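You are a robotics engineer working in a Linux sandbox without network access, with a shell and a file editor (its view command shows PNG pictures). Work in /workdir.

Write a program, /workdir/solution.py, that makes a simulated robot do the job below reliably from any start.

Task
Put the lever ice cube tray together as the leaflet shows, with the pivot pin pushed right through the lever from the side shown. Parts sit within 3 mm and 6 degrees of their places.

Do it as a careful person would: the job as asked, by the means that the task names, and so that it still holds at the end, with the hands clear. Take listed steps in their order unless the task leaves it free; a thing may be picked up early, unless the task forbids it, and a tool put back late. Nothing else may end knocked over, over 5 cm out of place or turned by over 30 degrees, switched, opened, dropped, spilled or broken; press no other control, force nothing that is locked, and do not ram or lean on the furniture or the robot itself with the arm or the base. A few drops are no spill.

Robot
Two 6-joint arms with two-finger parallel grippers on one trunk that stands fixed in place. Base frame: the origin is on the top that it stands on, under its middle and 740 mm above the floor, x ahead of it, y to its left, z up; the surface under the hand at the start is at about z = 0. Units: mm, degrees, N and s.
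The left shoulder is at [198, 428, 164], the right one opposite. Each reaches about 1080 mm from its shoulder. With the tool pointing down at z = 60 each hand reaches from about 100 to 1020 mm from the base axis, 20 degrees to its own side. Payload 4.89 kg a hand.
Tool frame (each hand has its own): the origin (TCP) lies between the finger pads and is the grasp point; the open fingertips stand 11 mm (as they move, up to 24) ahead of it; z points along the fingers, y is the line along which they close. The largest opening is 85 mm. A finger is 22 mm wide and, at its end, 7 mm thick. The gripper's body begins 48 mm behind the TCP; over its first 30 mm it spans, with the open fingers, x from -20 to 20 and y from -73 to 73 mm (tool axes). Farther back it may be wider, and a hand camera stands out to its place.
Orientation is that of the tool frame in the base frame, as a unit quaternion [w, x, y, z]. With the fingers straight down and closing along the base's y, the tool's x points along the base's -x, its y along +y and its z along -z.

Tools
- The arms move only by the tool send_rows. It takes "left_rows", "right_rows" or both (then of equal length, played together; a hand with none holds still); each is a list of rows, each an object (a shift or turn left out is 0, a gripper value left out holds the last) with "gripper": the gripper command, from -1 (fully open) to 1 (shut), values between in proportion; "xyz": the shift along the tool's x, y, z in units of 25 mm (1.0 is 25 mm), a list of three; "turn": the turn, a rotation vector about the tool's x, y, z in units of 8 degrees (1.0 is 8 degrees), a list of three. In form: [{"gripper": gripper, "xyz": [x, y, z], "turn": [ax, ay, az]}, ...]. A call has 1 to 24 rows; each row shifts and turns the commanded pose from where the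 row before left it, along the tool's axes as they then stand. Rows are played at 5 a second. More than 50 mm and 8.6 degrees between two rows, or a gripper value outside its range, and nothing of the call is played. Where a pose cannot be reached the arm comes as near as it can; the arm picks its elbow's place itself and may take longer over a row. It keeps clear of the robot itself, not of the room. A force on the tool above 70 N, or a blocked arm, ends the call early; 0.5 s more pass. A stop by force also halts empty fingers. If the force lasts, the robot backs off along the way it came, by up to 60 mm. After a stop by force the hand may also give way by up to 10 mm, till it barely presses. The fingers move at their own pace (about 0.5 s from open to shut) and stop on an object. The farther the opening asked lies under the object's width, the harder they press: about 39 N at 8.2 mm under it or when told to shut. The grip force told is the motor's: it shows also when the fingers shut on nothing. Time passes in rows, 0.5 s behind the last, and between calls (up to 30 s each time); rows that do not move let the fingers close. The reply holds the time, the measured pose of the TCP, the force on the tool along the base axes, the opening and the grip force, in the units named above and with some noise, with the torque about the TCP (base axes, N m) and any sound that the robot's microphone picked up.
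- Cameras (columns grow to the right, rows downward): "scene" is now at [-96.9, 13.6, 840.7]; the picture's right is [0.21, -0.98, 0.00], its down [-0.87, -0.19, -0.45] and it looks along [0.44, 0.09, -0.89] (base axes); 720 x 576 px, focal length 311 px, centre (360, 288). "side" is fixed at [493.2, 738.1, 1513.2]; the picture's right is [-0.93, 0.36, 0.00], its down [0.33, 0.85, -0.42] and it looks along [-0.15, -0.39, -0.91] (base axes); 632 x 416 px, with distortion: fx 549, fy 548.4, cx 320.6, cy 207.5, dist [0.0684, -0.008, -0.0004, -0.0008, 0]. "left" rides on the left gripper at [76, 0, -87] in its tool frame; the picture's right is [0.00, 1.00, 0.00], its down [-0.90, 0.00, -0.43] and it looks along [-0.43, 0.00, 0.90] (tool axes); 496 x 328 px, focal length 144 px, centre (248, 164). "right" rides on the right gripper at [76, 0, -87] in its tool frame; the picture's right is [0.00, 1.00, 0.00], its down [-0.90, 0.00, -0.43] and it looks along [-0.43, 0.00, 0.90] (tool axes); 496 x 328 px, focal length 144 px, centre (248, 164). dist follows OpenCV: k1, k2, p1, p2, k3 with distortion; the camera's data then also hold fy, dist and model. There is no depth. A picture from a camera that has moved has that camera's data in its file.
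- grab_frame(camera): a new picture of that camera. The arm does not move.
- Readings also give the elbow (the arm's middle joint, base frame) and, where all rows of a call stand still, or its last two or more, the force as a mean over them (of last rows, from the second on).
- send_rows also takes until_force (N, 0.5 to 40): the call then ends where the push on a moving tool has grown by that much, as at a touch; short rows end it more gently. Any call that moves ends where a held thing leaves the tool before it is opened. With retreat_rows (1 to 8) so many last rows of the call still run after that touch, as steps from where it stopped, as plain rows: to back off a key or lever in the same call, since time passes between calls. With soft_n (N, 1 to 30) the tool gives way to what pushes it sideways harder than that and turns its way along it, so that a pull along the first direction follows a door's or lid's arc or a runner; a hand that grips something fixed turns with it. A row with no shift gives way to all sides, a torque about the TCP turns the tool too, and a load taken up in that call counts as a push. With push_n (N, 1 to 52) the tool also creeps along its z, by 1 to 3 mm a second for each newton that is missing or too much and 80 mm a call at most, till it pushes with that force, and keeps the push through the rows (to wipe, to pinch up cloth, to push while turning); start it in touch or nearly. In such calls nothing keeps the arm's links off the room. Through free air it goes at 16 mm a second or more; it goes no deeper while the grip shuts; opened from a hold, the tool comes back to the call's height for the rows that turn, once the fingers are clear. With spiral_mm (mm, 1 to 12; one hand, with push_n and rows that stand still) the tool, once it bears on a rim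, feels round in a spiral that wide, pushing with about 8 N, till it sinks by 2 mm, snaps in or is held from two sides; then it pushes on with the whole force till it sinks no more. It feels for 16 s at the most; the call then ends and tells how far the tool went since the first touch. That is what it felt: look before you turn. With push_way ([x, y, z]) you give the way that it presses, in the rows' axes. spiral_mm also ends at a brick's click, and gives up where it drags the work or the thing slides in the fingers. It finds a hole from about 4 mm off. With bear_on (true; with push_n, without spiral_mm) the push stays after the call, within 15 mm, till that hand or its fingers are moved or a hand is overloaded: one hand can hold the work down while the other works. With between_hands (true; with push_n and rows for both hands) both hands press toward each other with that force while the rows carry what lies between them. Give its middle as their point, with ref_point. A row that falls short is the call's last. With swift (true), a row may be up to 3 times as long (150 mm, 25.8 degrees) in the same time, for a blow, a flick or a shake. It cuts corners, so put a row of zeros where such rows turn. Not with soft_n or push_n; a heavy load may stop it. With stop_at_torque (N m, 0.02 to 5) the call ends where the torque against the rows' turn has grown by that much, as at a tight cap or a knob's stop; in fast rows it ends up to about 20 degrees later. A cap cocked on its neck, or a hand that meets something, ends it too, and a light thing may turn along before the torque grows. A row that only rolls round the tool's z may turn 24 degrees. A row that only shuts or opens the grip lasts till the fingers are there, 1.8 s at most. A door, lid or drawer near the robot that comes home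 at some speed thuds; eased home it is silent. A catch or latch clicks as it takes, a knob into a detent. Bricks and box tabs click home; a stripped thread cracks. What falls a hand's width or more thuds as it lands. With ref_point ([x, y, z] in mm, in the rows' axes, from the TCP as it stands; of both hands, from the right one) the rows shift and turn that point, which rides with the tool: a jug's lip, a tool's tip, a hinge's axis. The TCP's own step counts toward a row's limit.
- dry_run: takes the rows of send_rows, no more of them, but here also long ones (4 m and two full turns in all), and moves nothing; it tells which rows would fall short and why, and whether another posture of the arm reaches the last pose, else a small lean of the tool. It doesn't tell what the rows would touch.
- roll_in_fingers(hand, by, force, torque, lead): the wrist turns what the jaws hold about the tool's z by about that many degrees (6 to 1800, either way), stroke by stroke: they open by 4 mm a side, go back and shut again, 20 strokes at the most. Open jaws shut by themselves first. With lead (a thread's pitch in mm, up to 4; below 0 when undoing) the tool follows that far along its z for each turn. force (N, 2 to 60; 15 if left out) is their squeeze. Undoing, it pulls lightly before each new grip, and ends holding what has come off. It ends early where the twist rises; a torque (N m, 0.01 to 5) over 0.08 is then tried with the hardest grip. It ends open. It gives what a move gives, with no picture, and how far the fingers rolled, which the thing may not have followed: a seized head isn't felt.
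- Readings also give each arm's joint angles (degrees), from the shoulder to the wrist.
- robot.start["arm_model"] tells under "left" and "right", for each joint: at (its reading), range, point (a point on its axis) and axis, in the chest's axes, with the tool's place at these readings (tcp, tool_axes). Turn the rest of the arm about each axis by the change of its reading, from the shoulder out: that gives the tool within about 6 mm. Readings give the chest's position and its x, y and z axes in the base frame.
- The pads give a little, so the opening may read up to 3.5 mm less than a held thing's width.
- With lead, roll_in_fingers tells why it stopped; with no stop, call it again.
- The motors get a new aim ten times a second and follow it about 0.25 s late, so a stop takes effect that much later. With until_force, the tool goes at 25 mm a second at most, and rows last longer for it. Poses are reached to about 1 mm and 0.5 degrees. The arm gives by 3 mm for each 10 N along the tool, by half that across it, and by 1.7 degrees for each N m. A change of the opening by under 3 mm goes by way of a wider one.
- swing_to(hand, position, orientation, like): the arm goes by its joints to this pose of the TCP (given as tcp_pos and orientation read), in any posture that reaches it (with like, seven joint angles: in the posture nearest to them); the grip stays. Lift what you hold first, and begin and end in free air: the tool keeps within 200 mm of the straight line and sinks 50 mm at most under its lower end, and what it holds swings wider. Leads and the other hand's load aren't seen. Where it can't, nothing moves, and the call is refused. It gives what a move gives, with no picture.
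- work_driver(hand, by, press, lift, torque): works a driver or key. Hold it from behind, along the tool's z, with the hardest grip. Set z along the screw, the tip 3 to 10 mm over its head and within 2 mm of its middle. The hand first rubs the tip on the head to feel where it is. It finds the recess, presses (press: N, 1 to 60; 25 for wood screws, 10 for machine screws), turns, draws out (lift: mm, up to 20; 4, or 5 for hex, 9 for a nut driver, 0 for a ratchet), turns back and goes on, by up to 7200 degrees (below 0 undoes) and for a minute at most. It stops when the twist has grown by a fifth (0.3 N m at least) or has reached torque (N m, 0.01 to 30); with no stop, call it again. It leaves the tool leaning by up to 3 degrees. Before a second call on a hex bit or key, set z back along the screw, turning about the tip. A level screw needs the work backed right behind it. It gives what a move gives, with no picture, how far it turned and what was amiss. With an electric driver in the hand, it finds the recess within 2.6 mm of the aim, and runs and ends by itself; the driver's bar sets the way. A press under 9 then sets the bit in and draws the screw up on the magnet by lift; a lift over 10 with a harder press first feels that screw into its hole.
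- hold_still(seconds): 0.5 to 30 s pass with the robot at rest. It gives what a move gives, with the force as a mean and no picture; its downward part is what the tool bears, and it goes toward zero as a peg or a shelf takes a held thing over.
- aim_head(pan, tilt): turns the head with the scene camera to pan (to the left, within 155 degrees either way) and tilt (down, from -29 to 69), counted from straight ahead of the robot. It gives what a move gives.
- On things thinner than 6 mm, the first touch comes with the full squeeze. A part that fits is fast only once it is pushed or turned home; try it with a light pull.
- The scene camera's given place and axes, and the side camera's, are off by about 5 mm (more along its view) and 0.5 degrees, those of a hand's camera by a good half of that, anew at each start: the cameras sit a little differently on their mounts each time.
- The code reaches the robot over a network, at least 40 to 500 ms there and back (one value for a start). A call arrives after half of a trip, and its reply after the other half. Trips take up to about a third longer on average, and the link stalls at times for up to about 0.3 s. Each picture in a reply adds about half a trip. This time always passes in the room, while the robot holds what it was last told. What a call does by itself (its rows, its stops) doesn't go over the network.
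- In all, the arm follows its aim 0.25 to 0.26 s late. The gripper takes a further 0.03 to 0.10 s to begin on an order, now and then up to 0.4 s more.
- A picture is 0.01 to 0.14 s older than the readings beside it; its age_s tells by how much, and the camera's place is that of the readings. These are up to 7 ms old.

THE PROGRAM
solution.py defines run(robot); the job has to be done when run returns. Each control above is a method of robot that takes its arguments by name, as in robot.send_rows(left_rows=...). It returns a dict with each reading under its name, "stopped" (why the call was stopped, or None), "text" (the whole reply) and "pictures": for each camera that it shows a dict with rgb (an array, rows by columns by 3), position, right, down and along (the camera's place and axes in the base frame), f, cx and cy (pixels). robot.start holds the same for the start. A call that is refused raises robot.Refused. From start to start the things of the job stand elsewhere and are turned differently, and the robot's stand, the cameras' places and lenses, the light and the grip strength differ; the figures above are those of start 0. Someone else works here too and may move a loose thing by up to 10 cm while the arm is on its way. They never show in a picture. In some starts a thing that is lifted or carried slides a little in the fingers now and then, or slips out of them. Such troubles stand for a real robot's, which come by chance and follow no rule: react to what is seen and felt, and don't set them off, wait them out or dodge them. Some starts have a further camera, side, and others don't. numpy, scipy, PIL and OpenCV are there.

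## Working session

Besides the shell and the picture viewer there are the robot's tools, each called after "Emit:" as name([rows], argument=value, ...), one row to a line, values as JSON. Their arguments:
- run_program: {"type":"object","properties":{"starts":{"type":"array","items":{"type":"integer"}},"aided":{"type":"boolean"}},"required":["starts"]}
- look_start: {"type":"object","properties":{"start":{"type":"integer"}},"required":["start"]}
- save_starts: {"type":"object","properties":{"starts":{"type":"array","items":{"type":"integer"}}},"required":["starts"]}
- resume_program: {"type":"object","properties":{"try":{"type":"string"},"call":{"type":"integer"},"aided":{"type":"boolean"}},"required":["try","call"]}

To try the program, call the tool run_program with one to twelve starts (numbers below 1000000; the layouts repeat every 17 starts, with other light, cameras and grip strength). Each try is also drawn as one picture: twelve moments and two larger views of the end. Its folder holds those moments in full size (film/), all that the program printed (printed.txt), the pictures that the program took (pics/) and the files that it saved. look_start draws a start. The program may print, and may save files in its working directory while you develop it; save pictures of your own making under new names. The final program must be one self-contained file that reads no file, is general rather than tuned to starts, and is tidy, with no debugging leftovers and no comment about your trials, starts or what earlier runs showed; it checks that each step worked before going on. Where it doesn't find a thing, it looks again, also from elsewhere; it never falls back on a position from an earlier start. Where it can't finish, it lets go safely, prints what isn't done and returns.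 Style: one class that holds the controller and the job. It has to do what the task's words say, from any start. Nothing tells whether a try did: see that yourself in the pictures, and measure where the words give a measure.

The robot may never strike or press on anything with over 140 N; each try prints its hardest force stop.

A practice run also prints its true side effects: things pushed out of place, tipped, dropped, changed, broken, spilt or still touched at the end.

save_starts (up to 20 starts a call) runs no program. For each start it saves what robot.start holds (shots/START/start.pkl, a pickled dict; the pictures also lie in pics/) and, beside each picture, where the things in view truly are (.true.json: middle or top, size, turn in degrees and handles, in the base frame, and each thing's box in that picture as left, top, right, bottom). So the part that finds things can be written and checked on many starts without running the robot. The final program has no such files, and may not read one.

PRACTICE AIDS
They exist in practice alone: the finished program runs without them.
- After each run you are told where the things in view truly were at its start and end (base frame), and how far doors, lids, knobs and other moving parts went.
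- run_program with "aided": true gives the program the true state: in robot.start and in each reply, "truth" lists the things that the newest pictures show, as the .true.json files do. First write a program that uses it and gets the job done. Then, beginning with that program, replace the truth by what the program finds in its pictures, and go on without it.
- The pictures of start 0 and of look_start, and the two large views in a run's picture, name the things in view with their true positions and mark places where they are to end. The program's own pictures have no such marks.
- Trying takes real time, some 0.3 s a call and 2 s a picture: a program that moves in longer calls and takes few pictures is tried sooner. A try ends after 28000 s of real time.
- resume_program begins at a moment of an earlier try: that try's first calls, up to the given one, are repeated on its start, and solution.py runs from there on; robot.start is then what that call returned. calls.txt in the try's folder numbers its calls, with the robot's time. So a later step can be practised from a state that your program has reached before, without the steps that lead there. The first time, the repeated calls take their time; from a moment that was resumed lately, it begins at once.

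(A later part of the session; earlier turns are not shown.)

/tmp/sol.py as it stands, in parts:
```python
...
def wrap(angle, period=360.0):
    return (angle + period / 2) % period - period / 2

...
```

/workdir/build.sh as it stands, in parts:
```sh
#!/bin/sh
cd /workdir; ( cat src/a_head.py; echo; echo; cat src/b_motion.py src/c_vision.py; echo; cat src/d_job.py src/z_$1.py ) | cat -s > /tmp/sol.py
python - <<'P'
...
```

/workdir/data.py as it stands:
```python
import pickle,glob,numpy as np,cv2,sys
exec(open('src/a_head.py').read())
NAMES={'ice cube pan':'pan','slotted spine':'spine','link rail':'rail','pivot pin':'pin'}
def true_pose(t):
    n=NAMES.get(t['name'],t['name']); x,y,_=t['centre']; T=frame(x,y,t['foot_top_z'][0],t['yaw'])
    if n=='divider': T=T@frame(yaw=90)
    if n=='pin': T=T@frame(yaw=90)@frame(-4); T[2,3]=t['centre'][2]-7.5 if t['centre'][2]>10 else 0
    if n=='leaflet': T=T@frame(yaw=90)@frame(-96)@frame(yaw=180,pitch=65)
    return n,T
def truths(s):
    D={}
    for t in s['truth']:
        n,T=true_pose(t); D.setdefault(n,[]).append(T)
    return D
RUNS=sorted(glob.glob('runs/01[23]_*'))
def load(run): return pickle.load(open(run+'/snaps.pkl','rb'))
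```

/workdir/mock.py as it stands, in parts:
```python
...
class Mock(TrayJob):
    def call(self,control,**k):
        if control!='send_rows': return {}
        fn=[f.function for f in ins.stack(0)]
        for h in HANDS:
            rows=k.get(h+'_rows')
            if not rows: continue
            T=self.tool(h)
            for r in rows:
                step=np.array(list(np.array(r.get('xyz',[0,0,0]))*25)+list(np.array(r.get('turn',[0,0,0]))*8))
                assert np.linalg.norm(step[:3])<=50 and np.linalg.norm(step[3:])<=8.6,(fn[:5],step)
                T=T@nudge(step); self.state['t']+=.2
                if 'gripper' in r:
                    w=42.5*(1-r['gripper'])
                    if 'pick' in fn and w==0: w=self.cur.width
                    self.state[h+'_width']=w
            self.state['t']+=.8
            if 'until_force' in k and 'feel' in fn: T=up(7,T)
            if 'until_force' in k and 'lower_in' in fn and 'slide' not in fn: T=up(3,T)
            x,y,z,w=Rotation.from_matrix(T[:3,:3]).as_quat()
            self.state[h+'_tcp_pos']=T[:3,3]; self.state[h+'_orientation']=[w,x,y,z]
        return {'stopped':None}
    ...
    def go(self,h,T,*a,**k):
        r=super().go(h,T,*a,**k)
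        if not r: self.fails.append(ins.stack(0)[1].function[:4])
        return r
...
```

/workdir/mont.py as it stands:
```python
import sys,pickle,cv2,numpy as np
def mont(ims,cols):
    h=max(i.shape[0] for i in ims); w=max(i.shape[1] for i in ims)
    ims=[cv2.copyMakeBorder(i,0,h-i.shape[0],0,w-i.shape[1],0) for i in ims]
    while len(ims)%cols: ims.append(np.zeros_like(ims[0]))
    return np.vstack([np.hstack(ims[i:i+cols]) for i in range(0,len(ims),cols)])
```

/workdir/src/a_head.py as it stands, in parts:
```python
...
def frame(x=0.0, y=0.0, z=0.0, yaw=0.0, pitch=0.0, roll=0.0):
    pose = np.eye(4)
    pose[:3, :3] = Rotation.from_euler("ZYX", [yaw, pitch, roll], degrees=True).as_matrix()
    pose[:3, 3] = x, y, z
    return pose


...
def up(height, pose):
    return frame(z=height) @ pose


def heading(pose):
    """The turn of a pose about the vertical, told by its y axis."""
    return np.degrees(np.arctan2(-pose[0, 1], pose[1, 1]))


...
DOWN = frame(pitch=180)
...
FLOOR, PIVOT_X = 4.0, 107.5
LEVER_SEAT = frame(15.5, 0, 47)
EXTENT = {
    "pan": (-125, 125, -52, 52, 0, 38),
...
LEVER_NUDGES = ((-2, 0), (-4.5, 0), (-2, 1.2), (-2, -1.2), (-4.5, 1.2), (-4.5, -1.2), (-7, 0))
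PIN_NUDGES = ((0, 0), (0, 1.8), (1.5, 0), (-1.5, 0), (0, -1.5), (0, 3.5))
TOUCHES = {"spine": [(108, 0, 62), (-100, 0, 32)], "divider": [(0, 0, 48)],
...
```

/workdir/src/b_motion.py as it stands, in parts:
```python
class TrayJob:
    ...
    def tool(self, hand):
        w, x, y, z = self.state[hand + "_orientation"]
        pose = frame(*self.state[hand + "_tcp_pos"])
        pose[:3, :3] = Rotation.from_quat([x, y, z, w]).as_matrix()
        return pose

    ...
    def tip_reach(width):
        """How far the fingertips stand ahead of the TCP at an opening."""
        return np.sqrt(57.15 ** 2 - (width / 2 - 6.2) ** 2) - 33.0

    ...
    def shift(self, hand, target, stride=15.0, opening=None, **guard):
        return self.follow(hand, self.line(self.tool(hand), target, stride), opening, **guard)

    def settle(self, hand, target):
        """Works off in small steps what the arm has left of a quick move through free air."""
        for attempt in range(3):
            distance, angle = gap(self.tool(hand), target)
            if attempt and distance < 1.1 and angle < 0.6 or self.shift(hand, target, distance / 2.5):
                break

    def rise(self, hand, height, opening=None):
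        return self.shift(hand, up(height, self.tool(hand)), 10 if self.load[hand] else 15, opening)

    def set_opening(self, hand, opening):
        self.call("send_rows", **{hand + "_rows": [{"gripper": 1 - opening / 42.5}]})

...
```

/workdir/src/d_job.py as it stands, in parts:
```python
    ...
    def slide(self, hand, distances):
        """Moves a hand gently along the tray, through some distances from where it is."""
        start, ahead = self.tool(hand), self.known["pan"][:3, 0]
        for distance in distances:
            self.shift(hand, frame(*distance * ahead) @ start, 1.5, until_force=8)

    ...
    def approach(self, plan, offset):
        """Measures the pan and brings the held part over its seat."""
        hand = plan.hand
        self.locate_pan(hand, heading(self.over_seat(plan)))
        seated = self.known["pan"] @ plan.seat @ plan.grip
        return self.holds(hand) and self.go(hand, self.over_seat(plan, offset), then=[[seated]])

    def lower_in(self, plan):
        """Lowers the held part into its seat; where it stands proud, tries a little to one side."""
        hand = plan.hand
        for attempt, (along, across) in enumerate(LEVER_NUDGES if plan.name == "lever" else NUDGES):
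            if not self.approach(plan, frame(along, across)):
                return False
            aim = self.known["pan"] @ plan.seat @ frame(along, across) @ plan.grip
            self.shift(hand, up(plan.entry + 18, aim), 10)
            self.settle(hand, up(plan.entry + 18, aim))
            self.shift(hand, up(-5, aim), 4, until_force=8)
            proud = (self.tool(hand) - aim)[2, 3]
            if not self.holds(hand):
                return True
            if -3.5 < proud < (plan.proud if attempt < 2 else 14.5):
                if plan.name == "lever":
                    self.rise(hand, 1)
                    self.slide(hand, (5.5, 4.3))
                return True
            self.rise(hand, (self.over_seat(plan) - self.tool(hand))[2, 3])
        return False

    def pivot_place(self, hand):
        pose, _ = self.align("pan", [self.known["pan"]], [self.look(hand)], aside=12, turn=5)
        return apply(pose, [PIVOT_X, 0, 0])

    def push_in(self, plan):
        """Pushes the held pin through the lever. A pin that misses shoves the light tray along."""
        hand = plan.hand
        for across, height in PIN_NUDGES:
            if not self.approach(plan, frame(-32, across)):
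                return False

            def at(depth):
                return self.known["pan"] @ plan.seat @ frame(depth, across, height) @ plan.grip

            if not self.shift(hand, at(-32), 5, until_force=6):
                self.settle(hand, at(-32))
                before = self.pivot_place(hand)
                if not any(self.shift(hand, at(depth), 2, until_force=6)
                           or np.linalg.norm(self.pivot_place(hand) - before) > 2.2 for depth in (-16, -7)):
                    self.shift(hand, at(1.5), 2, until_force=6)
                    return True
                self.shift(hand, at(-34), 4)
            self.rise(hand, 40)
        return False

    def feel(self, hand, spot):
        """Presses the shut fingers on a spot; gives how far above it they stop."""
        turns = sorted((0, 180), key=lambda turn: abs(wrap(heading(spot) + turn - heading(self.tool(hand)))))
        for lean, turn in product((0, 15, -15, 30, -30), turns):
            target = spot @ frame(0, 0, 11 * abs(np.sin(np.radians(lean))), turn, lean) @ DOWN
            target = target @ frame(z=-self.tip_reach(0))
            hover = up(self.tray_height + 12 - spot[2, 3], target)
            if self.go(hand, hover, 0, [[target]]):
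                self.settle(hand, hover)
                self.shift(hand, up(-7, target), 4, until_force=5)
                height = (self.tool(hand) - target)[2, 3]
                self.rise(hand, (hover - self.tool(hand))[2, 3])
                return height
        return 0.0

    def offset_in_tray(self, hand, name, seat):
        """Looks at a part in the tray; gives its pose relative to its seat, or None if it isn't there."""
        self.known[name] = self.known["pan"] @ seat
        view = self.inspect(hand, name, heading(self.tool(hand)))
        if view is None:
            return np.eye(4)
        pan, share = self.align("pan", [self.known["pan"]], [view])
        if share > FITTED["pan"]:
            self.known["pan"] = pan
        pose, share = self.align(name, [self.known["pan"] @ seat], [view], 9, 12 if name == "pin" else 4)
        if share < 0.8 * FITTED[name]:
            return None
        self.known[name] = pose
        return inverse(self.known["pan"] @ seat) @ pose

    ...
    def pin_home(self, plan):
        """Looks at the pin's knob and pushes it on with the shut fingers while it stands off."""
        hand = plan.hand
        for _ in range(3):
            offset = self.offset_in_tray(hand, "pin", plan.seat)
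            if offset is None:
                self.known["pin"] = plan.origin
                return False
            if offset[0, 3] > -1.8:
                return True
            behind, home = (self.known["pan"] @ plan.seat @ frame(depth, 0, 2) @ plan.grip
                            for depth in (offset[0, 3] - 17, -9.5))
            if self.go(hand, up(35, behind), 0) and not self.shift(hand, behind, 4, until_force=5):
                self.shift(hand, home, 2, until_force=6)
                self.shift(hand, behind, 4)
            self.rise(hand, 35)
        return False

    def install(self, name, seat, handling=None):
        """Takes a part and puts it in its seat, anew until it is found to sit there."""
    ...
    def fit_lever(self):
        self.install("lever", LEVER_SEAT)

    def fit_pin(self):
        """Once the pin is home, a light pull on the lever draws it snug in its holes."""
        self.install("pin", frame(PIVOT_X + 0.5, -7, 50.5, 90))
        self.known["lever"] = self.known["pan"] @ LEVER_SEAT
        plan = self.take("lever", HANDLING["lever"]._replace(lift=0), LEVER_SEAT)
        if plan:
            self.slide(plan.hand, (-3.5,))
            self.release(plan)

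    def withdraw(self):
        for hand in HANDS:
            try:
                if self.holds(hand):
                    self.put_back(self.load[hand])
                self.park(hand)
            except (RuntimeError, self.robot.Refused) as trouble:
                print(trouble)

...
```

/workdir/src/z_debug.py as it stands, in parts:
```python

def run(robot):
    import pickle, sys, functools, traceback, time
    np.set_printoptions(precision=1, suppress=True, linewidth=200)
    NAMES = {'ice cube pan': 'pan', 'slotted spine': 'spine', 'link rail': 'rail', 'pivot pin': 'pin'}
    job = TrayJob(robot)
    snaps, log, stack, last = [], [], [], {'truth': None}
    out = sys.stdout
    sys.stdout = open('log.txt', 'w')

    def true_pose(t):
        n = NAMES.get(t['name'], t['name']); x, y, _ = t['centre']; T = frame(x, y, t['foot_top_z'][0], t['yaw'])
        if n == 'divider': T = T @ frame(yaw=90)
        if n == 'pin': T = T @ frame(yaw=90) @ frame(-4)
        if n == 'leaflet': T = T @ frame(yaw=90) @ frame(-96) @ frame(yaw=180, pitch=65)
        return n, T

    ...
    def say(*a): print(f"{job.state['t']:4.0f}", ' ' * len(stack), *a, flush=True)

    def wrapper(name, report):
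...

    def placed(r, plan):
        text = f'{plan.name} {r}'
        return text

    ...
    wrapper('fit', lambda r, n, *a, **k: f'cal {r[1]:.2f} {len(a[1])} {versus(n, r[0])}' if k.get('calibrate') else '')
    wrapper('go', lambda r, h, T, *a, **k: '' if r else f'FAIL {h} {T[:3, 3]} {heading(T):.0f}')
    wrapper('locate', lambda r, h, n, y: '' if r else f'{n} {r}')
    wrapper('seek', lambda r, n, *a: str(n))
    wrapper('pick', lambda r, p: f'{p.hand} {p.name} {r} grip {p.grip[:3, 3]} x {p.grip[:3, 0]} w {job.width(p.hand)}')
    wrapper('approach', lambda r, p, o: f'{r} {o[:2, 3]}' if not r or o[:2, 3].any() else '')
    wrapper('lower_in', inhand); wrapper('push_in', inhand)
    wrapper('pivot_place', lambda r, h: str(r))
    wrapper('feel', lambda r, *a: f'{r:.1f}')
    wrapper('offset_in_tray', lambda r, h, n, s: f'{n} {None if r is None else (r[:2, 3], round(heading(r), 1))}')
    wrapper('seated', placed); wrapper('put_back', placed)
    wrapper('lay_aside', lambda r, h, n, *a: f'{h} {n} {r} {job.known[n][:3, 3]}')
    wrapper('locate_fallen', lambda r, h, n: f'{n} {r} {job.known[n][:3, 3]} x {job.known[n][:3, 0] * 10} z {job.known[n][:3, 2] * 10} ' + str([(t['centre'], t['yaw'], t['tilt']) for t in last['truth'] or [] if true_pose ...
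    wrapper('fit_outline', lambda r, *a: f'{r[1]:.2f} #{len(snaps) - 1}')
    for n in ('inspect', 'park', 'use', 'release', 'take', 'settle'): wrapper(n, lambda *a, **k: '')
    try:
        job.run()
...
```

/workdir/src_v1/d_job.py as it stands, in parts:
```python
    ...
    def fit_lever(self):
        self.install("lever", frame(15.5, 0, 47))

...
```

```bash
cd /workdir && cat > pinend.py <<'P'
import pickle,sys,glob,numpy as np
np.set_printoptions(precision=1,suppress=True,linewidth=200)
for run in sorted(glob.glob(f'runs/{sys.argv[1]}*')):
    try: L=pickle.load(open(run+'/log.pkl','rb'))
    except Exception: continue
    out=[]; on=False; t=0; T={}
    for c in L:
        r=c['reply']; T.update({t['name']:t for t in r.get('truth') or []}); t=r.get('t',t)
        if 'push_in' in c['tag']: on=True
        if on and 'pivot pin' in T and c['control']=='grab_frame':
            pan=T['ice cube pan']; a=np.radians(pan['yaw']); R=np.array([[np.cos(a),np.sin(a),0],[-np.sin(a),np.cos(a),0],[0,0,1]])
            d=R@(np.array(T['pivot pin']['centre'])-pan['centre']); s=np.sign(d[0]); 
            out.append(f"{d*[s,s,1]} yaw {(T['pivot pin']['yaw']-pan['yaw']+90)%180-90} tilt {T['pivot pin']['tilt']}")
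            last=T['pivot pin']
    print(run,' | '.join(out[-2:]))
print(last)
P
python pinend.py 015; python pinend.py 016;  grep -H -E "align pin.*tilt 9[56]|offset_in_tray pin" runs/01[56]*/log.txt | cut -c6-
```

```text
runs/015_start0 [107.   -9.3  39. ] yaw 0.0 tilt 90 | [108.2  -2.2  39. ] yaw -1.0 tilt 96
runs/015_start1 [106.8 -11.4  39. ] yaw 0.0 tilt 89 | [106.3  -1.5  39. ] yaw 0.0 tilt 95
runs/015_start10 
runs/015_start11 
runs/015_start2 [106.6  -9.2  39. ] yaw 0.0 tilt 90 | [107.5  -1.2  39. ] yaw 1.0 tilt 95
runs/015_start3 [108.9 -11.   39. ] yaw -1.0 tilt 90 | [108.5  -2.7  39. ] yaw 0.0 tilt 95
runs/015_start4 [107.4  -6.1  38. ] yaw -1.0 tilt 95 | [107.   -2.2  39. ] yaw -2.0 tilt 95
runs/015_start5 [107.9  -9.5  40. ] yaw 0.0 tilt 90 | [109.6  -2.4  39. ] yaw 0.0 tilt 95
runs/015_start6 [107.7 -10.4  40. ] yaw 0.0 tilt 89 | [108.3  -2.3  39. ] yaw -1.0 tilt 96
runs/015_start7 [107.5 -12.1  39. ] yaw -1.0 tilt 90 | [106.7  -4.1  39. ] yaw 0.0 tilt 95
runs/015_start8 [107.  -10.6  39. ] yaw 0.0 tilt 90 | [107.4  -1.5  39. ] yaw -1.0 tilt 96
runs/015_start9 [107.3 -10.6  39. ] yaw 0.0 tilt 90 | [106.9  -2.1  39. ] yaw -1.0 tilt 96
{'name': 'pivot pin', 'centre': [220.0, 217.0, 58.0], 'size': [15.0, 15.0, 40.0], 'yaw': 71.0, 'tilt': 96, 'foot_top_z': [47.0, 69.0]}
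runs/016_start10 [108.6  -9.4  39. ] yaw 0.0 tilt 89 | [107.4  -2.2  39. ] yaw 0.0 tilt 95
runs/016_start11 [108.5  -9.   39. ] yaw 0.0 tilt 90 | [107.5  -2.3  39. ] yaw 0.0 tilt 95
runs/016_start12 [108.8  -9.9  40. ] yaw 0.0 tilt 90 | [107.9  -3.9  39. ] yaw 0.0 tilt 95
runs/016_start13 [107.6  -8.3  38. ] yaw 0.0 tilt 90 | [108.   -1.1  39. ] yaw 1.0 tilt 95
runs/016_start14 [108.2 -12.2  39. ] yaw -1.0 tilt 90 | [107.7  -2.2  39. ] yaw -3.0 tilt 95
runs/016_start15 [106.7  -9.9  39. ] yaw 0.0 tilt 90 | [106.9  -0.9  39. ] yaw -1.0 tilt 96
runs/016_start16 [106.7 -10.1  39. ] yaw 0.0 tilt 90 | [107.   -0.9  39. ] yaw 0.0 tilt 95
runs/016_start4 [107.8 -10.   40. ] yaw 0.0 tilt 89 | [108.9  -3.   39. ] yaw 0.0 tilt 95
{'name': 'pivot pin', 'centre': [270.0, -138.0, 58.0], 'size': [15.0, 15.0, 40.0], 'yaw': -73.0, 'tilt': 95, 'foot_top_z': [48.0, 67.0]}
015_start0/log.txt: 466    align pin 0.52 err [ 0.2 -0.3  3.5] -0.5 tilt 96 #40
015_start0/log.txt: 466   offset_in_tray pin (array([ 0.5, -0.5]), np.float64(-1.7))
015_start1/log.txt: 680    align pin 0.54 err [-0.3 -0.9  1.5] 1.8 tilt 95 #48
015_start1/log.txt: 680   offset_in_tray pin (array([ 1. , -0.4]), np.float64(2.0))
015_start2/log.txt: 480    align pin 0.59 err [ 0.1 -1.   1.5] 2.8 tilt 95 #40
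015_start2/log.txt: 480   offset_in_tray pin (array([ 0.6, -0.8]), np.float64(3.3))
015_start3/log.txt: 503    align pin 0.60 err [-0.6  0.2  2.5] -0.1 tilt 95 #40
015_start3/log.txt: 503   offset_in_tray pin (array([-1.1,  0. ]), np.float64(-0.2))
015_start4/log.txt: 492    align pin 0.62 err [-0.1  0.5  2.5] 1.2 tilt 95 #42
015_start4/log.txt: 492   offset_in_tray pin (array([-4.4,  0.1]), np.float64(1.4))
015_start4/log.txt: 504    align pin 0.62 err [-0.4  0.7  2.5] 1.6 tilt 95 #43
015_start4/log.txt: 504   offset_in_tray pin (array([-3.8,  0.1]), np.float64(0.4))
015_start4/log.txt: 515    align pin 0.60 err [-0.5  0.1  2.5] -0.1 tilt 95 #44
015_start4/log.txt: 515   offset_in_tray pin (array([0.4, 0.2]), np.float64(-1.8))
015_start5/log.txt: 523    align pin 0.74 err [-0.4  0.4  2.5] -0.5 tilt 95 #40
015_start5/log.txt: 523   offset_in_tray pin (array([ 0.4, -1.3]), np.float64(-0.6))
015_start6/log.txt: 508    align pin 0.76 err [-0.6  0.   3.5] -0.2 tilt 96 #41
015_start6/log.txt: 508   offset_in_tray pin (array([0.4, 0.3]), np.float64(-1.3))
015_start7/log.txt: 466    align pin 0.52 err [-0.1  0.1  2.5] -0.2 tilt 95 #40
015_start7/log.txt: 466   offset_in_tray pin (array([0.3, 0.5]), np.float64(0.4))
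015_start8/log.txt: 476    align pin 0.66 err [ 0.3 -0.5  3.5] 0.9 tilt 96 #40
015_start8/log.txt: 476   offset_in_tray pin (array([1.4, 0.1]), np.float64(-0.5))
015_start9/log.txt: 561    align pin 0.77 err [ 0.2 -0.   3.5] 1.0 tilt 96 #43
015_start9/log.txt: 561   offset_in_tray pin (array([ 1. , -0.5]), np.float64(0.4))
016_start10/log.txt: 509    align pin 0.69 err [ 0.4 -0.6  2.5] 0.9 tilt 95 #39
016_start10/log.txt: 509   offset_in_tray pin (array([ 0.7, -0.4]), np.float64(0.3))
016_start11/log.txt: 576    align pin 0.77 err [-0.4 -0.3  2.5] -0.8 tilt 95 #40
016_start11/log.txt: 576   offset_in_tray pin (array([ 0.1, -0.2]), np.float64(-0.7))
016_start12/log.txt: 552    align pin 0.80 err [-0.1  0.1  2.5] 0.1 tilt 95 #45
016_start12/log.txt: 552   offset_in_tray pin (array([-0.5, -0. ]), np.float64(-0.3))
016_start13/log.txt: 498    align pin 0.60 err [ 0.3 -0.3  2.5] -1.0 tilt 95 #39
016_start13/log.txt: 498   offset_in_tray pin (array([ 1. , -0.3]), np.float64(-0.4))
016_start14/log.txt: 597    align pin 0.80 err [-0.2  0.4  3.5] 1.0 tilt 95 #40
016_start14/log.txt: 597   offset_in_tray pin (array([1.2, 0.9]), np.float64(-1.7))
016_start15/log.txt: 885    align pin 0.84 err [-0.5 -0.4  3.5] 0.8 tilt 96 #49
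016_start15/log.txt: 885   offset_in_tray pin (array([1.1, 0.2]), np.float64(-0.4))
016_start16/log.txt: 625    align pin 0.84 err [0.  0.  2.5] 0.9 tilt 95 #46
016_start16/log.txt: 625   offset_in_tray pin (array([0.5, 0.5]), np.float64(0.3))
016_start4/log.txt: 475    align pin 0.59 err [ 0.7 -5.3  2.5] -3.8 tilt 95 #39
016_start4/log.txt: 475   offset_in_tray pin (array([ 0.7, -6.2]), np.float64(-3.9))
```

```bash
cd /workdir && python - <<'P'
import pickle,cv2,numpy as np
from mont import mont
ims=[]
for n in (10,11,13,15,16,4):
    S=pickle.load(open(f'runs/016_start{n}/snaps.pkl','rb'))
    s=S[-1]; im=s['pic']['rgb'][...,::-1].copy(); t=[t for t in s['truth'] if t['name']=='pivot pin'][0]
    h,w=im.shape[:2]; cy=int(s['pic']['cy']-s['pic']['f']*np.tan(np.radians(25.4))); cx=w//2
    ims.append(cv2.resize(im[max(0,cy-55):cy+55,cx-70:cx+70],None,fx=4,fy=4,interpolation=cv2.INTER_CUBIC))
cv2.imwrite('v/a.png',mont(ims,3))
P
```

```text
(no output)
```

View /workdir/v/a.png

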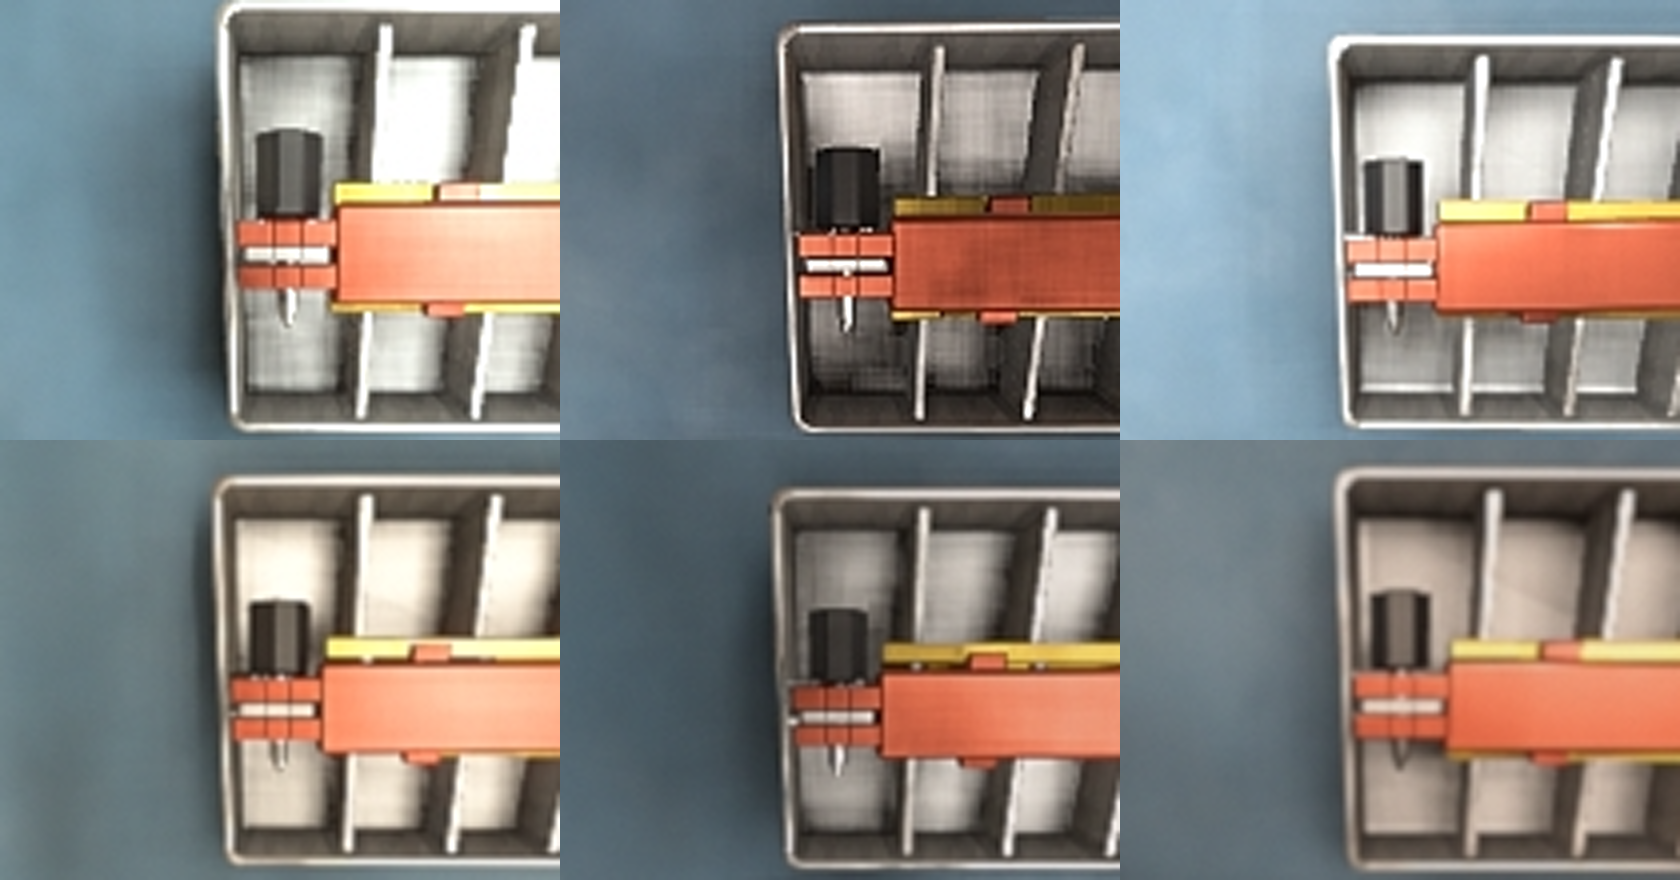

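```bash
cd /workdir && cat > ends.py <<'P'
import pickle,sys,glob,numpy as np
from data import *
np.set_printoptions(precision=1,suppress=True,linewidth=200,sign=' ',floatmode='fixed')
for run in sorted(glob.glob(f'runs/{sys.argv[1]}*')):
    try: S=pickle.load(open(run+'/snaps.pkl','rb'))
    except Exception: continue
    i0=[i for i,s in enumerate(S) if 'push_in' in s['tag']]
    if not i0: continue
    for s in (S[i0[1]],S[-1]):
        T={t['name']:t for t in s['truth']}; P=s['known']['pan']; c=np.array(T['ice cube pan']['centre'])
        print(run[5:].ljust(12),*[f"{n[-5:]} {((T[n]['centre']-c)@P[:3,:3])[:2]} y{wrap(T[n]['yaw']-T['ice cube pan']['yaw'],180):.0f} t{T[n]['tilt']}" for n in ('slotted spine','link rail','lever','pivot pin') if n in T])
P
python ends.py 015; python ends.py 016
```

```text
015_start0   spine [ 0.0  0.0] y0 t0  rail [-1.3  0.5] y0 t0 lever [ 16.1   0.6] y0 t0 t pin [108.4 -35.3] y0 t90
015_start0   spine [ 0.0  0.0] y0 t0  rail [-0.4  0.9] y1 t0 lever [ 16.1   0.6] y1 t0 t pin [108.2  -2.6] y-1 t96
015_start1   spine [ 0.0  0.0] y0 t1  rail [ 0.0  0.0] y0 t0 lever [15.0 -1.2] y-1 t0 t pin [106.3 -35.4] y0 t89
015_start1   spine [-0.7  0.7] y0 t2  rail [-0.7  0.7] y0 t0 lever [ 14.1   0.9] y1 t0 t pin [106.3  -0.6] y0 t95
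015_start2   spine [ 0.0  0.0] y0 t0  rail [ 0.0  0.0] y1 t0 lever [16.0 -0.8] y0 t0 t pin [107.8 -35.1] y1 t90
015_start2   spine [-0.9  1.1] y0 t1  rail [ 0.1  1.0] y1 t0 lever [ 16.2   1.2] y1 t0 t pin [107.5  -1.9] y1 t95
015_start3   spine [ 1.0 -0.2] y0 t0  rail [-0.8  1.2] y0 t0 lever [ 16.5   0.9] y0 t0 t pin [108.4 -34.4] y-1 t90
015_start3   spine [ 1.2  0.8] y0 t1  rail [ 0.2  1.0] y1 t0 lever [ 16.5   0.9] y1 t0 t pin [108.5  -2.8] y0 t95
015_start4   spine [ 0.0  0.0] y0 t0  rail [-1.0  0.3] y0 t0 lever [14.6 -0.2] y0 t0 t pin [106.2 -35.7] y-1 t89
015_start4   spine [-0.6  1.3] y0 t2  rail [-0.9  0.3] y0 t0 lever [ 14.0   3.4] y0 t0 t pin [ 107.0    1.1] y-2 t95
015_start5   spine [ 0.0  0.0] y0 t0  rail [ 0.0  0.0] y0 t0 lever [ 16.6   1.1] y0 t0 t pin [107.2 -35.5] y0 t90
015_start5   spine [ 0.5  0.9] y0 t2  rail [ 0.5  0.9] y0 t0 lever [ 16.6   1.1] y0 t0 t pin [109.6  -2.5] y0 t95
015_start6   spine [ 0.0  0.0] y0 t1  rail [ 1.1 -1.9] y0 t0 lever [17.0 -0.1] y0 t0 t pin [108.1 -35.1] y0 t89
015_start6   spine [ 0.0  0.0] y0 t1  rail [ 1.1 -0.9] y0 t0 lever [ 16.0   0.9] y0 t0 t pin [108.3  -2.1] y-1 t96
015_start7   spine [ 0.0  0.0] y0 t0  rail [ 0.0  0.0] y0 t0 lever [14.5 -0.6] y-1 t0 t pin [106.7 -37.0] y0 t90
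015_start7   spine [-1.0 -0.2] y0 t1  rail [ 0.0  0.0] y0 t0 lever [ 15.3   0.6] y0 t0 t pin [106.7  -3.0] y0 t95
015_start8   spine [ 0.0  0.0] y0 t0  rail [-0.9 -1.1] y0 t0 lever [15.1 -1.1] y1 t0 t pin [108.4 -34.3] y0 t90
015_start8   spine [-0.1  1.0] y0 t2  rail [-0.9 -1.1] y1 t0 lever [ 16.0   0.0] y1 t0 t pin [107.4  -2.3] y-1 t96
015_start9   spine [-0.9 -0.3] y0 t0  rail [-0.3  0.9] y0 t0 lever [15.2 -1.2] y0 t0 t pin [106.1 -35.9] y0 t90
015_start9   spine [-0.3  0.9] y0 t2  rail [-0.6  1.9] y0 t0 lever [ 15.2   2.0] y0 t0 t pin [106.9  -0.8] y-1 t96
016_start10  spine [ 0.0  0.0] y0 t0  rail [ 1.1  0.9] y0 t0 lever [ 16.1   0.2] y1 t0 t pin [107.5 -36.5] y1 t89
016_start10  spine [ 0.0  0.0] y0 t0  rail [ 1.1  0.9] y0 t0 lever [ 16.1   0.2] y1 t0 t pin [107.3  -3.3] y0 t95
016_start11  spine [ 0.0  0.0] y0 t0  rail [-1.0  0.3] y0 t0 lever [ 15.8   0.1] y-1 t0 t pin [108.4 -35.2] y0 t90
016_start11  spine [ 0.3  1.0] y0 t0  rail [-1.0  0.3] y0 t0 lever [ 15.2   1.4] y0 t0 t pin [107.5  -2.3] y0 t95
016_start12  spine [ 0.0  0.0] y0 t0  rail [-1.0  0.0] y0 t0 lever [ 17.0   0.7] y0 t0 t pin [107.3 -36.1] y1 t90
016_start12  spine [ 0.0  0.0] y0 t2  rail [-1.0  0.0] y0 t0 lever [ 16.0   0.7] y0 t0 t pin [107.9  -4.1] y0 t95
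016_start13  spine [ 0.9  0.5] y0 t0  rail [ 0.4  1.4] y0 t0 lever [17.5 -0.4] y1 t0 t pin [108.0 -34.1] y-1 t90
016_start13  spine [ 0.4  1.4] y0 t2  rail [ 0.4  1.4] y0 t0 lever [16.1 -0.0] y2 t0 t pin [108.0  -1.8] y1 t95
016_start14  spine [ 0.0  0.0] y0 t0  rail [-0.8 -1.2] y0 t0 lever [16.3 -0.3] y0 t0 t pin [108.3 -35.7] y0 t90
016_start14  spine [-0.2  1.0] y0 t2  rail [-1.0 -0.2] y0 t0 lever [ 15.8   2.6] y-1 t0 t pin [107.7  -1.4] y-3 t95
016_start15  spine [ 0.0  0.0] y0 t0  rail [-1.0  0.1] y0 t0 lever [ 16.3   0.7] y0 t0 t pin [107.3 -33.7] y0 t90
016_start15  spine [-0.8  1.1] y0 t2  rail [-1.0  0.1] y0 t0 lever [ 15.4   1.8] y1 t0 t pin [106.9  -1.4] y-1 t96
016_start16  spine [-1.2 -0.8] y0 t0  rail [-1.4 -1.8] y0 t0 lever [12.2 -0.4] y0 t0 t pin [107.3 -34.7] y0 t90
016_start16  spine [-0.7  1.2] y0 t2  rail [-1.0  0.2] y0 t0 lever [ 14.8   1.4] y1 t0 t pin [107.0  -1.6] y0 t95
016_start4   spine [ 1.0 -0.3] y0 t1  rail [-0.7  1.2] y0 t0 lever [ 17.1   1.0] y-1 t0 t pin [108.4 -35.4] y0 t89
016_start4   spine [ 0.3  1.0] y0 t1  rail [-0.7  1.2] y0 t0 lever [ 16.4   2.3] y0 t0 t pin [108.9  -3.2] y0 t95
```

```bash
cd /workdir && cat > ends2.py <<'P'
import pickle,sys,glob,numpy as np
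from data import *
for run in sorted(glob.glob(f'runs/{sys.argv[1]}*')):
    try: S=pickle.load(open(run+'/snaps.pkl','rb'))
    except Exception: continue
    i0=[i for i,s in enumerate(S) if 'push_in' in s['tag']]
    if not i0: continue
    out=[]
    for s in S[i0[1]:]:
        T={t['name']:t for t in s['truth']}; P=s['known']['pan']; c=np.array(T['ice cube pan']['centre'])
        f=lambda n:((T[n]['centre']-c)@P[:3,:3])
        out.append(f"pin {f('pivot pin')[1]:5.1f} z{f('pivot pin')[2]:.0f} lev {f('lever')[0]:4.1f},{f('lever')[1]:4.1f} t{T['slotted spine']['tilt']}")
    print(run[5:].ljust(12),' | '.join(out))
P
python ends2.py 015; python ends2.py 016
```

```text
015_start0   pin -35.3 z40 lev 16.1, 0.6 t0 | pin -19.1 z39 lev 16.1, 0.6 t0 | pin  -9.7 z39 lev 16.1, 0.6 t0 | pin  -2.6 z39 lev 16.1, 0.6 t0
015_start1   pin -35.4 z40 lev 15.0,-1.2 t1 | pin -18.3 z39 lev 15.0,-1.2 t0 | pin -10.5 z39 lev 14.1, 0.9 t1 | pin  -0.6 z39 lev 14.1, 0.9 t2
015_start2   pin -35.1 z39 lev 16.0,-0.8 t0 | pin -19.1 z39 lev 16.1, 0.2 t0 | pin  -9.8 z39 lev 15.1, 0.3 t0 | pin  -1.9 z39 lev 16.2, 1.2 t1
015_start3   pin -34.4 z40 lev 16.5, 0.9 t0 | pin -18.1 z38 lev 16.5, 0.9 t1 | pin -11.0 z39 lev 16.5, 0.9 t1 | pin  -2.8 z39 lev 16.5, 0.9 t1
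015_start4   pin -35.7 z39 lev 14.6,-0.2 t0 | pin -18.0 z39 lev 14.8, 0.8 t0 | pin  -9.8 z39 lev 14.8, 0.8 t2 | pin  -4.7 z38 lev 13.5, 3.3 t2 | pin  -2.0 z38 lev 14.5, 2.7 t2 | pin   1.1 z39 lev 14.0, 3.4 t2
015_start5   pin -35.5 z39 lev 16.6, 1.1 t0 | pin -19.4 z39 lev 15.2, 0.7 t1 | pin  -9.6 z40 lev 15.7, 1.6 t1 | pin  -2.5 z39 lev 16.6, 1.1 t2
015_start6   pin -35.1 z40 lev 17.0,-0.1 t1 | pin -19.0 z39 lev 17.0,-0.1 t1 | pin -10.1 z40 lev 16.0, 0.9 t1 | pin  -2.1 z39 lev 16.0, 0.9 t1
015_start7   pin -37.0 z39 lev 14.5,-0.6 t0 | pin -20.2 z40 lev 15.3, 0.6 t1 | pin -11.0 z39 lev 15.3, 0.6 t1 | pin  -3.0 z39 lev 15.3, 0.6 t1
015_start8   pin -34.3 z39 lev 15.1,-1.1 t0 | pin -19.2 z39 lev 16.1,-1.0 t0 | pin -11.3 z39 lev 16.0, 0.0 t2 | pin  -2.3 z39 lev 16.0, 0.0 t2
015_start9   pin -35.9 z38 lev 15.2,-1.2 t0 | pin -17.8 z39 lev 13.9,-0.6 t0 | pin -11.2 z39 lev 14.9,-0.2 t1 | pin  -0.8 z39 lev 15.2, 2.0 t2
016_start10  pin -36.5 z39 lev 16.1, 0.2 t0 | pin -19.5 z39 lev 16.1, 0.2 t0 | pin -10.4 z39 lev 16.1, 0.2 t0 | pin  -3.3 z39 lev 16.1, 0.2 t0
016_start11  pin -35.2 z39 lev 15.8, 0.1 t0 | pin -19.1 z39 lev 15.8, 0.1 t0 | pin  -8.9 z39 lev 16.1, 1.1 t0 | pin  -2.3 z39 lev 15.2, 1.4 t0
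016_start12  pin -36.1 z39 lev 17.0, 0.7 t0 | pin -20.1 z39 lev 15.0, 0.7 t1 | pin -10.2 z40 lev 16.0, 1.7 t2 | pin  -4.1 z39 lev 16.0, 0.7 t2
016_start13  pin -34.1 z39 lev 17.5,-0.4 t0 | pin -19.3 z39 lev 15.6, 0.8 t1 | pin  -9.0 z38 lev 16.1,-0.0 t2 | pin  -1.8 z39 lev 16.1,-0.0 t2
016_start14  pin -35.7 z39 lev 16.3,-0.3 t0 | pin -19.6 z39 lev 16.3,-0.3 t0 | pin -11.4 z39 lev 16.3,-0.3 t0 | pin  -1.4 z39 lev 15.8, 2.6 t2
016_start15  pin -33.7 z39 lev 16.3, 0.7 t0 | pin -19.7 z40 lev 16.3, 0.7 t2 | pin -10.4 z39 lev 14.3, 1.0 t2 | pin  -1.4 z39 lev 15.4, 1.8 t2
016_start16  pin -34.7 z40 lev 12.2,-0.4 t0 | pin -22.7 z39 lev 13.5, 1.4 t2 | pin  92.0 z121 lev 13.3, 0.4 t1 | pin -34.9 z41 lev 13.3, 0.1 t1 | pin -22.1 z42 lev 12.6, 1.3 t2 | pin  92.4 z121 lev 12.6, 1.3 t1 | pin -33.7 z38 lev 12.6, 0.9 t1 | pin -19.1 z40 lev 14.6, 0.4 t2 | pin -10.9 z39 lev 13.8, 1.6 t2 | pin  -1.6 z39 lev 14.8, 1.4 t2
016_start4   pin -35.4 z40 lev 17.1, 1.0 t1 | pin -19.6 z39 lev 16.1, 1.3 t0 | pin -10.1 z40 lev 16.4, 2.3 t1 | pin  -3.2 z39 lev 16.4, 2.3 t1
```

```bash
cd /workdir && grep -A45 "seated rail" runs/016_start16/log.txt | cut -c1-200; grep -h -E "align lever|lower_in lever|INHAND lever" runs/016*/log.txt
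```

```text
 466  seated rail True
 466     go FAIL right [ 219.9 -322.6  102.4] 108
 466     go FAIL right [ 158.5 -380.2  102.4] -162
 474    align lever 0.55 err [ 0.6 -0.5  0. ] 0.3 tilt 0 #32
 474   go FAIL right [ 240.3 -393.5   59. ] 109
 474   go FAIL right [ 240.3 -393.5   99. ] 109
 474   go FAIL right [ 254.9 -435.1   59. ] -71
 474   go FAIL right [ 254.9 -435.1   99. ] -71
 497   pick right lever True grip [81.9  0.  28.1] x [ 0.9 -0.  -0.5] w 21.7
 508     align pan 0.85 err [0.9 0.2 0. ] 0.3 tilt 0 #33
 511   approach True [-2.  0.]
 520      INHAND lever [-0.9  0.  -6.7] tilt 35
 520     align pan 0.82 err [0.7 0.3 0. ] 0.3 tilt 0 #34
 523   approach True [-4.5  0. ]
 533  lower_in lever True off [-1.   0.3  1.2] F [1.  0.1 1.1] w 21.7
 544   feel -0.0
 544  seated lever True
 552    align pin 0.73 err [-0.3 -0.8  0. ] -0.1 tilt 90 #35
 562   pick right pin True grip [-16.5   0.   25.1] x [-1.  0. -0.] w 15.0
 566     align pan 0.91 err [ 0.6 -0.   0. ] 0.3 tilt 0 #36
 570   approach True [-32.   0.]
 574    align pan 0.78 err [1.8 0.3 0. ] 0.1 tilt 0 #37
 574   pivot_place [383.7 -45.9   0. ]
 577    align pan 0.82 err [0.8 0.2 0. ] -0.4 tilt 0 #38
 577   pivot_place [383.2 -39.8   0. ]
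 585     align pan 0.89 err [-0.1 -0.3  0. ] -0.3 tilt 0 #39
 588   approach True [-32.   0.]
 594    align pan 0.78 err [ 0.6 -0.2  0. ] -0.3 tilt 0 #40
 594   pivot_place [383.2 -39.4   0. ]
 597    align pan 0.82 err [1.2 0.5 0. ] 0.3 tilt 0 #41
 597   pivot_place [382.1 -33.2   0. ]
 604     align pan 0.90 err [ 0.1 -0.1  0. ] 0.4 tilt 0 #42
 608   approach True [-32.    1.5]
 612    align pan 0.82 err [ 1.5 -0.2  0. ] 0.3 tilt 0 #43
 612   pivot_place [381.7 -32.7   0. ]
 615    align pan 0.82 err [1.  0.2 0. ] 0.3 tilt 0 #44
 615   pivot_place [382.2 -32.9   0. ]
 618    align pan 0.81 err [ 1.4 -0.3  0. ] 0.6 tilt 0 #45
 618   pivot_place [381.6 -32.1   0. ]
 620  push_in pin True off [-2.3  1.6 -0.1] F [-0.4  1.1  0.5] w 15.0
 625    align pan 0.92 err [ 0.6 -0.6  0. ] 0.6 tilt 0 #46
 625    align pin 0.84 err [0.  0.  2.5] 0.9 tilt 95 #46
 625   offset_in_tray pin (array([0.5, 0.5]), np.float64(0.3))
 625  seated pin True
 638   pick right lever True grip [-4.4  0.  25. ] x [-1.  0. -0.] w 22.0
The tray is assembled.
 434    align lever 0.54 err [-0.6  0.8  0. ] -0.6 tilt 0 #32
 460  lower_in lever True off [ 2.6 -0.2 -0.9] F [-1.1 -0.1  2.7] w 22.0
 484    align lever 0.73 err [0.9 0.1 0. ] -0.3 tilt 0 #33
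 510      INHAND lever [-1.2  0.1 -3.9] tilt 36
 523  lower_in lever True off [-0.3 -0.2 -2.5] F [-0.1  1.   1. ] w 22.0
 455    align lever 0.52 err [-0.7  0.9  0. ] -0.4 tilt 0 #37
 485    align lever 0.55 err [-0.8  0.2  0. ] 0.1 tilt 0 #38
 515  lower_in lever True off [-2.3  1.1 -0.5] F [-0.1 -0.5  1.1] w 22.1
 426    align lever 0.59 err [0.8 0.5 0. ] -0.0 tilt 0 #32
 457  lower_in lever True off [ 2.1  0.6 -1. ] F [0.3 0.5 1.5] w 21.7
 508    align lever 0.60 err [ 0.1 -0.1  0. ] -0.4 tilt 0 #32
 511    align lever 0.70 err [-0.1 -0.5  0. ] -0.1 tilt 0 #33
 546  lower_in lever True off [-3.1 -0.6 -0.4] F [0.4 1.2 0.2] w 21.9
 769    align lever 0.53 err [0.6 0.1 0. ] 0.3 tilt 0 #41
 797    align lever 0.62 err [0.6 0.  0. ] 0.7 tilt 0 #42
 833  lower_in lever True off [-1.1  0.1 -0.6] F [-1.5 -0.2  1.7] w 22.1
 474    align lever 0.55 err [ 0.6 -0.5  0. ] 0.3 tilt 0 #32
 520      INHAND lever [-0.9  0.  -6.7] tilt 35
 533  lower_in lever True off [-1.   0.3  1.2] F [1.  0.1 1.1] w 21.7
 409    align lever 0.57 err [ 1.1 -1.   0. ] 0.7 tilt 0 #32
 433  lower_in lever True off [-3.5  0.1 -1. ] F [ 0.3 -0.   0.7] w 22.1
```

```bash
cd /workdir && cat drops.py; python drops.py '0*' | cut -c1-200; grep -H INHAND runs/01[3-6]*/log.txt | cut -c6-
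```

```text
import pickle,glob,sys,numpy as np
for run in sorted(glob.glob('/workdir/runs/'+sys.argv[1]+'_*')):
    try: L=pickle.load(open(run+'/log.pkl','rb'))
    except Exception: continue
    prev=None;shut={}
    for c in L:
        r=c['reply'] if isinstance(c,dict) else None
        if not r or 't' not in r: continue
        for h in ('left','right'):
            rows=c['args'].get(h+'_rows') or []
            g=[x['gripper'] for x in rows if 'gripper' in x]
            if g: shut[h]=(r['t'],np.array(r[h+'_tcp_pos'])) if g[-1]>0.99 and r[h+'_width']>1.5 else None
            elif shut.get(h) and prev and r[h+'_width']<prev[h+'_width']-1.4:
                print(run[-11:],c.get('tag'),h,'w',prev[h+'_width'],r[h+'_width'],'dt',round(prev['t']-shut[h][0],1),round(r['t']-shut[h][0],1),'moved',np.round(np.array(r[h+'_tcp_pos'])-shut[h][1]),(r['stopped'] or '')[:60]); shut[h]=None
        prev=r
013_start18 divider lift left w 2.3 0.0 dt 0.0 1.9 moved [ 0. -1. 46.] stopped in row 7 (left hand): the held thing left the tool; 
013_start29 divider lift left w 2.3 0.2 dt 0.0 2.2 moved [-2. -1. 52.] stopped in row 7 (left hand): the held thing left the tool; 
013_start29 divider lift left w 2.3 0.1 dt 0.0 1.9 moved [-0.  1. 44.] stopped in row 7 (left hand): the held thing left the tool; 
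013_start30 lever lift right w 22.2 0.0 dt 0.0 1.7 moved [ 0. -0. 40.] 
015_start10 take/pick left w 2.3 0.4 dt 0.0 2.2 moved [-2. -1. 66.] 
015_start11 take/pick left w 2.7 0.0 dt 0.0 2.5 moved [-0.  1. 66.] 
016_start11 take/pick left w 2.5 0.1 dt 0.0 2.7 moved [ 0. -0. 67.] stopped in row 8 (left hand): the held thing left the tool; 
016_start12 take/pick left w 2.1 0.0 dt 0.0 2.1 moved [-0.  0. 57.] stopped in row 8 (left hand): the held thing left the tool; 
016_start15 take/pick right w 2.4 0.0 dt 0.0 2.6 moved [-0. -0. 67.] 
014_start2/log.txt: 360      INHAND divider [ 0.9 -0.2  1.8] tilt 1
015_start1/log.txt: 486      INHAND lever [-1.8  0.2  0.3] tilt 1
015_start1/log.txt: 515      INHAND lever [1.5 0.5 0.3] tilt 0
015_start1/log.txt: 568      INHAND lever [1.2 0.2 1.5] tilt 5
015_start1/log.txt: 594      INHAND lever [ 1.5 -0.1 -7.6] tilt 0
015_start11/log.txt: 361      INHAND divider [-1.7 -0.1 -5. ] tilt 0
016_start10/log.txt: 248      INHAND divider [ 0.2 -0.2 -3.1] tilt 0
016_start10/log.txt: 297      INHAND divider [-0.2  0.3 -6.2] tilt 0
016_start10/log.txt: 333      INHAND divider [-0.8 -0.2 -5.9] tilt 1
016_start11/log.txt: 263      INHAND divider [-0.9 -0.1 -2.3] tilt 0
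016_start11/log.txt: 510      INHAND lever [-1.2  0.1 -3.9] tilt 36
016_start14/log.txt: 317      INHAND divider [ 0.1 -0.4 -2.2] tilt 0
016_start14/log.txt: 468      INHAND rail [-0.1 -0.5 -3.1] tilt 13
016_start15/log.txt: 464      INHAND divider [-0.1 -0.4 -3.1] tilt 0
016_start15/log.txt: 622      INHAND divider [-0.1  0.  -4.2] tilt 0
016_start15/log.txt: 676      INHAND divider [-0.2 -0.2 -1.6] tilt 2
016_start16/log.txt: 520      INHAND lever [-0.9  0.  -6.7] tilt 35
```

```bash
cd /workdir && python - <<'P'
import re
s=open('src/d_job.py').read()
old=s[s.index("    def fit_pin(self):"):s.index("    def withdraw(self):")]
s=s.replace(old,'''    def fit_pin(self):
        self.install("pin", frame(PIVOT_X + 0.5, -7, 50.5, 90))

''')
s=s.replace("self.slide(hand, (5.5, 4.3))","self.slide(hand, (3.5 - along, 2.2 - along))")
old=s[s.index("    def push_in(self, plan):"):s.index("    def offset_in_tray(")]
new='''    def push_in(self, plan):
        """Pushes the held pin through the lever. A pin that misses shoves the light tray along."""
        hand = plan.hand
        for attempt, (across, height) in enumerate(PIN_NUDGES):
            if attempt:
                sag = self.touch_down(hand, [self.known["pan"] @ KNOB_ON_LEVER @ plan.grip])
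                plan.grip = up(np.clip(sag, 0, 8), plan.grip)
            if not self.approach(plan, frame(-32, across)):
                return False

            def at(depth):
                return self.known["pan"] @ plan.seat @ frame(depth, across, height) @ plan.grip

            if not self.shift(hand, at(-32), 5, until_force=6):
                self.settle(hand, at(-32))
                before = self.pivot_place(hand)
                if not any(self.shift(hand, at(depth), 2, until_force=6)
                           or np.linalg.norm(self.pivot_place(hand) - before) > 2.2 for depth in (-16, -7)):
                    self.shift(hand, at(0), 1.5, until_force=6)
                    return True
                self.shift(hand, at(-34), 4)
            self.rise(hand, 40)
        return False

    def touch_down(self, hand, targets):
        """Lowers the shut hand toward the first pose that it can reach; gives how far above it it stops."""
        for target in targets:
            hover = up(self.tray_height + 36 - target[2, 3], target)
            if self.go(hand, hover, 0, [[target]]):
                self.settle(hand, hover)
                self.shift(hand, up(-7, target), 4, until_force=5)
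                height = (self.tool(hand) - target)[2, 3]
                self.rise(hand, (hover - self.tool(hand))[2, 3])
                return height
        return 0.0

    def feel(self, hand, spot):
        """Presses the fingertips on a spot; gives how far above it they stop."""
        turns = sorted((0, 180), key=lambda turn: abs(wrap(heading(spot) + turn - heading(self.tool(hand)))))
        tips = DOWN @ frame(z=-self.tip_reach(0))
        return self.touch_down(hand, [spot @ frame(0, 0, 11 * abs(np.sin(np.radians(lean))), turn, lean) @ tips
                                      for lean, turn in product((0, 15, -15, 30, -30), turns)])

'''
s=s.replace(old,new)
s=s.replace("for depth in (offset[0, 3] - 17, -9.5))","for depth in (offset[0, 3] - 17, -10.7))").replace("if offset[0, 3] > -1.8:","if offset[0, 3] > -2:")
open('src/d_job.py','w').write(s)
s=open('src/a_head.py').read()
s=s.replace("PIN_NUDGES = ((0, 0), (0, 1.8), (1.5, 0), (-1.5, 0), (0, -1.5), (0, 3.5))","PIN_NUDGES = ((0, 0), (1, 0), (2.5, 0), (-1.5, 0), (0, 1.8), (0, -1.5))")
s=s.replace("LEVER_SEAT = frame(15.5, 0, 47)\n","KNOB_ON_LEVER = frame(65, 8, 64, 90)\n")
open('src/a_head.py','w').write(s)
s=open('src/d_job.py').read()
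s=s.replace('self.install("lever", LEVER_SEAT)','self.install("lever", frame(15.5, 0, 47))')
open('src/d_job.py','w').write(s)

s=open('src/z_debug.py').read()
s=s.replace("    def placed(r, plan):",'''    rng = np.random.default_rng(int(robot.start['pictures']['scene']['rgb'].sum()))
    CHANCE = DROPS
    chances = {n: list(c) for n, c in CHANCE.items()}
    real_pick = job.pick

    def pick(plan):
        ok = real_pick(plan)
        c = chances.get(plan.name)
        if ok and c and rng.random() < c.pop(0):
            h = plan.hand
            d = rng.normal(size=2) * rng.choice([1, 3, 8]); turn = rng.normal(size=2) * 2
            job.shift(h, frame(*d, rng.uniform(-12, 10)) @ job.tool(h) @ frame(yaw=turn[0], roll=turn[1]))
            job.load[h] = None
            job.set_opening(h, plan.opening)
            r = job.call('send_rows', **{h + '_rows': [{}] * 5})
            say('TESTDROP', plan.name, d, [(t['centre'], t['yaw'], t['tilt']) for t in r.get('truth') or [] if true_pose(t)[0] == plan.name and (t['tilt'] > 4 or plan.name != 'divider')])
            return False
        return ok
    job.pick = pick

    def placed(r, plan):''')
s=s.replace("def run(robot):","DROPS = {}\n\ndef run(robot):")
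s=s.replace("wrapper('feel', lambda r, *a: f'{r:.1f}')","wrapper('touch_down', lambda r, *a: f'{r:.1f}')")
open('src/z_debug.py','w').write(s)
P
sed -i "s/^DROPS = .*/DROPS = {'spine': [0.6], 'divider': [0.4, 0.3, 0.3, 0.3, 0.3, 0.3], 'rail': [1], 'lever': [1], 'pin': [1]}/" src/z_debug.py
sed -i "s/'feel' in fn/'touch_down' in fn/" mock.py
./build.sh debug; python mock.py 0
```

```text
1397 solution.py
The tray is assembled.
0 sim 461 cpu 10 rspi ldiv ldiv ldiv ldiv ldiv ldiv rrai rlev-10 rpin {}<string>:231: RuntimeWarning: invalid value encountered in scalar divide
```

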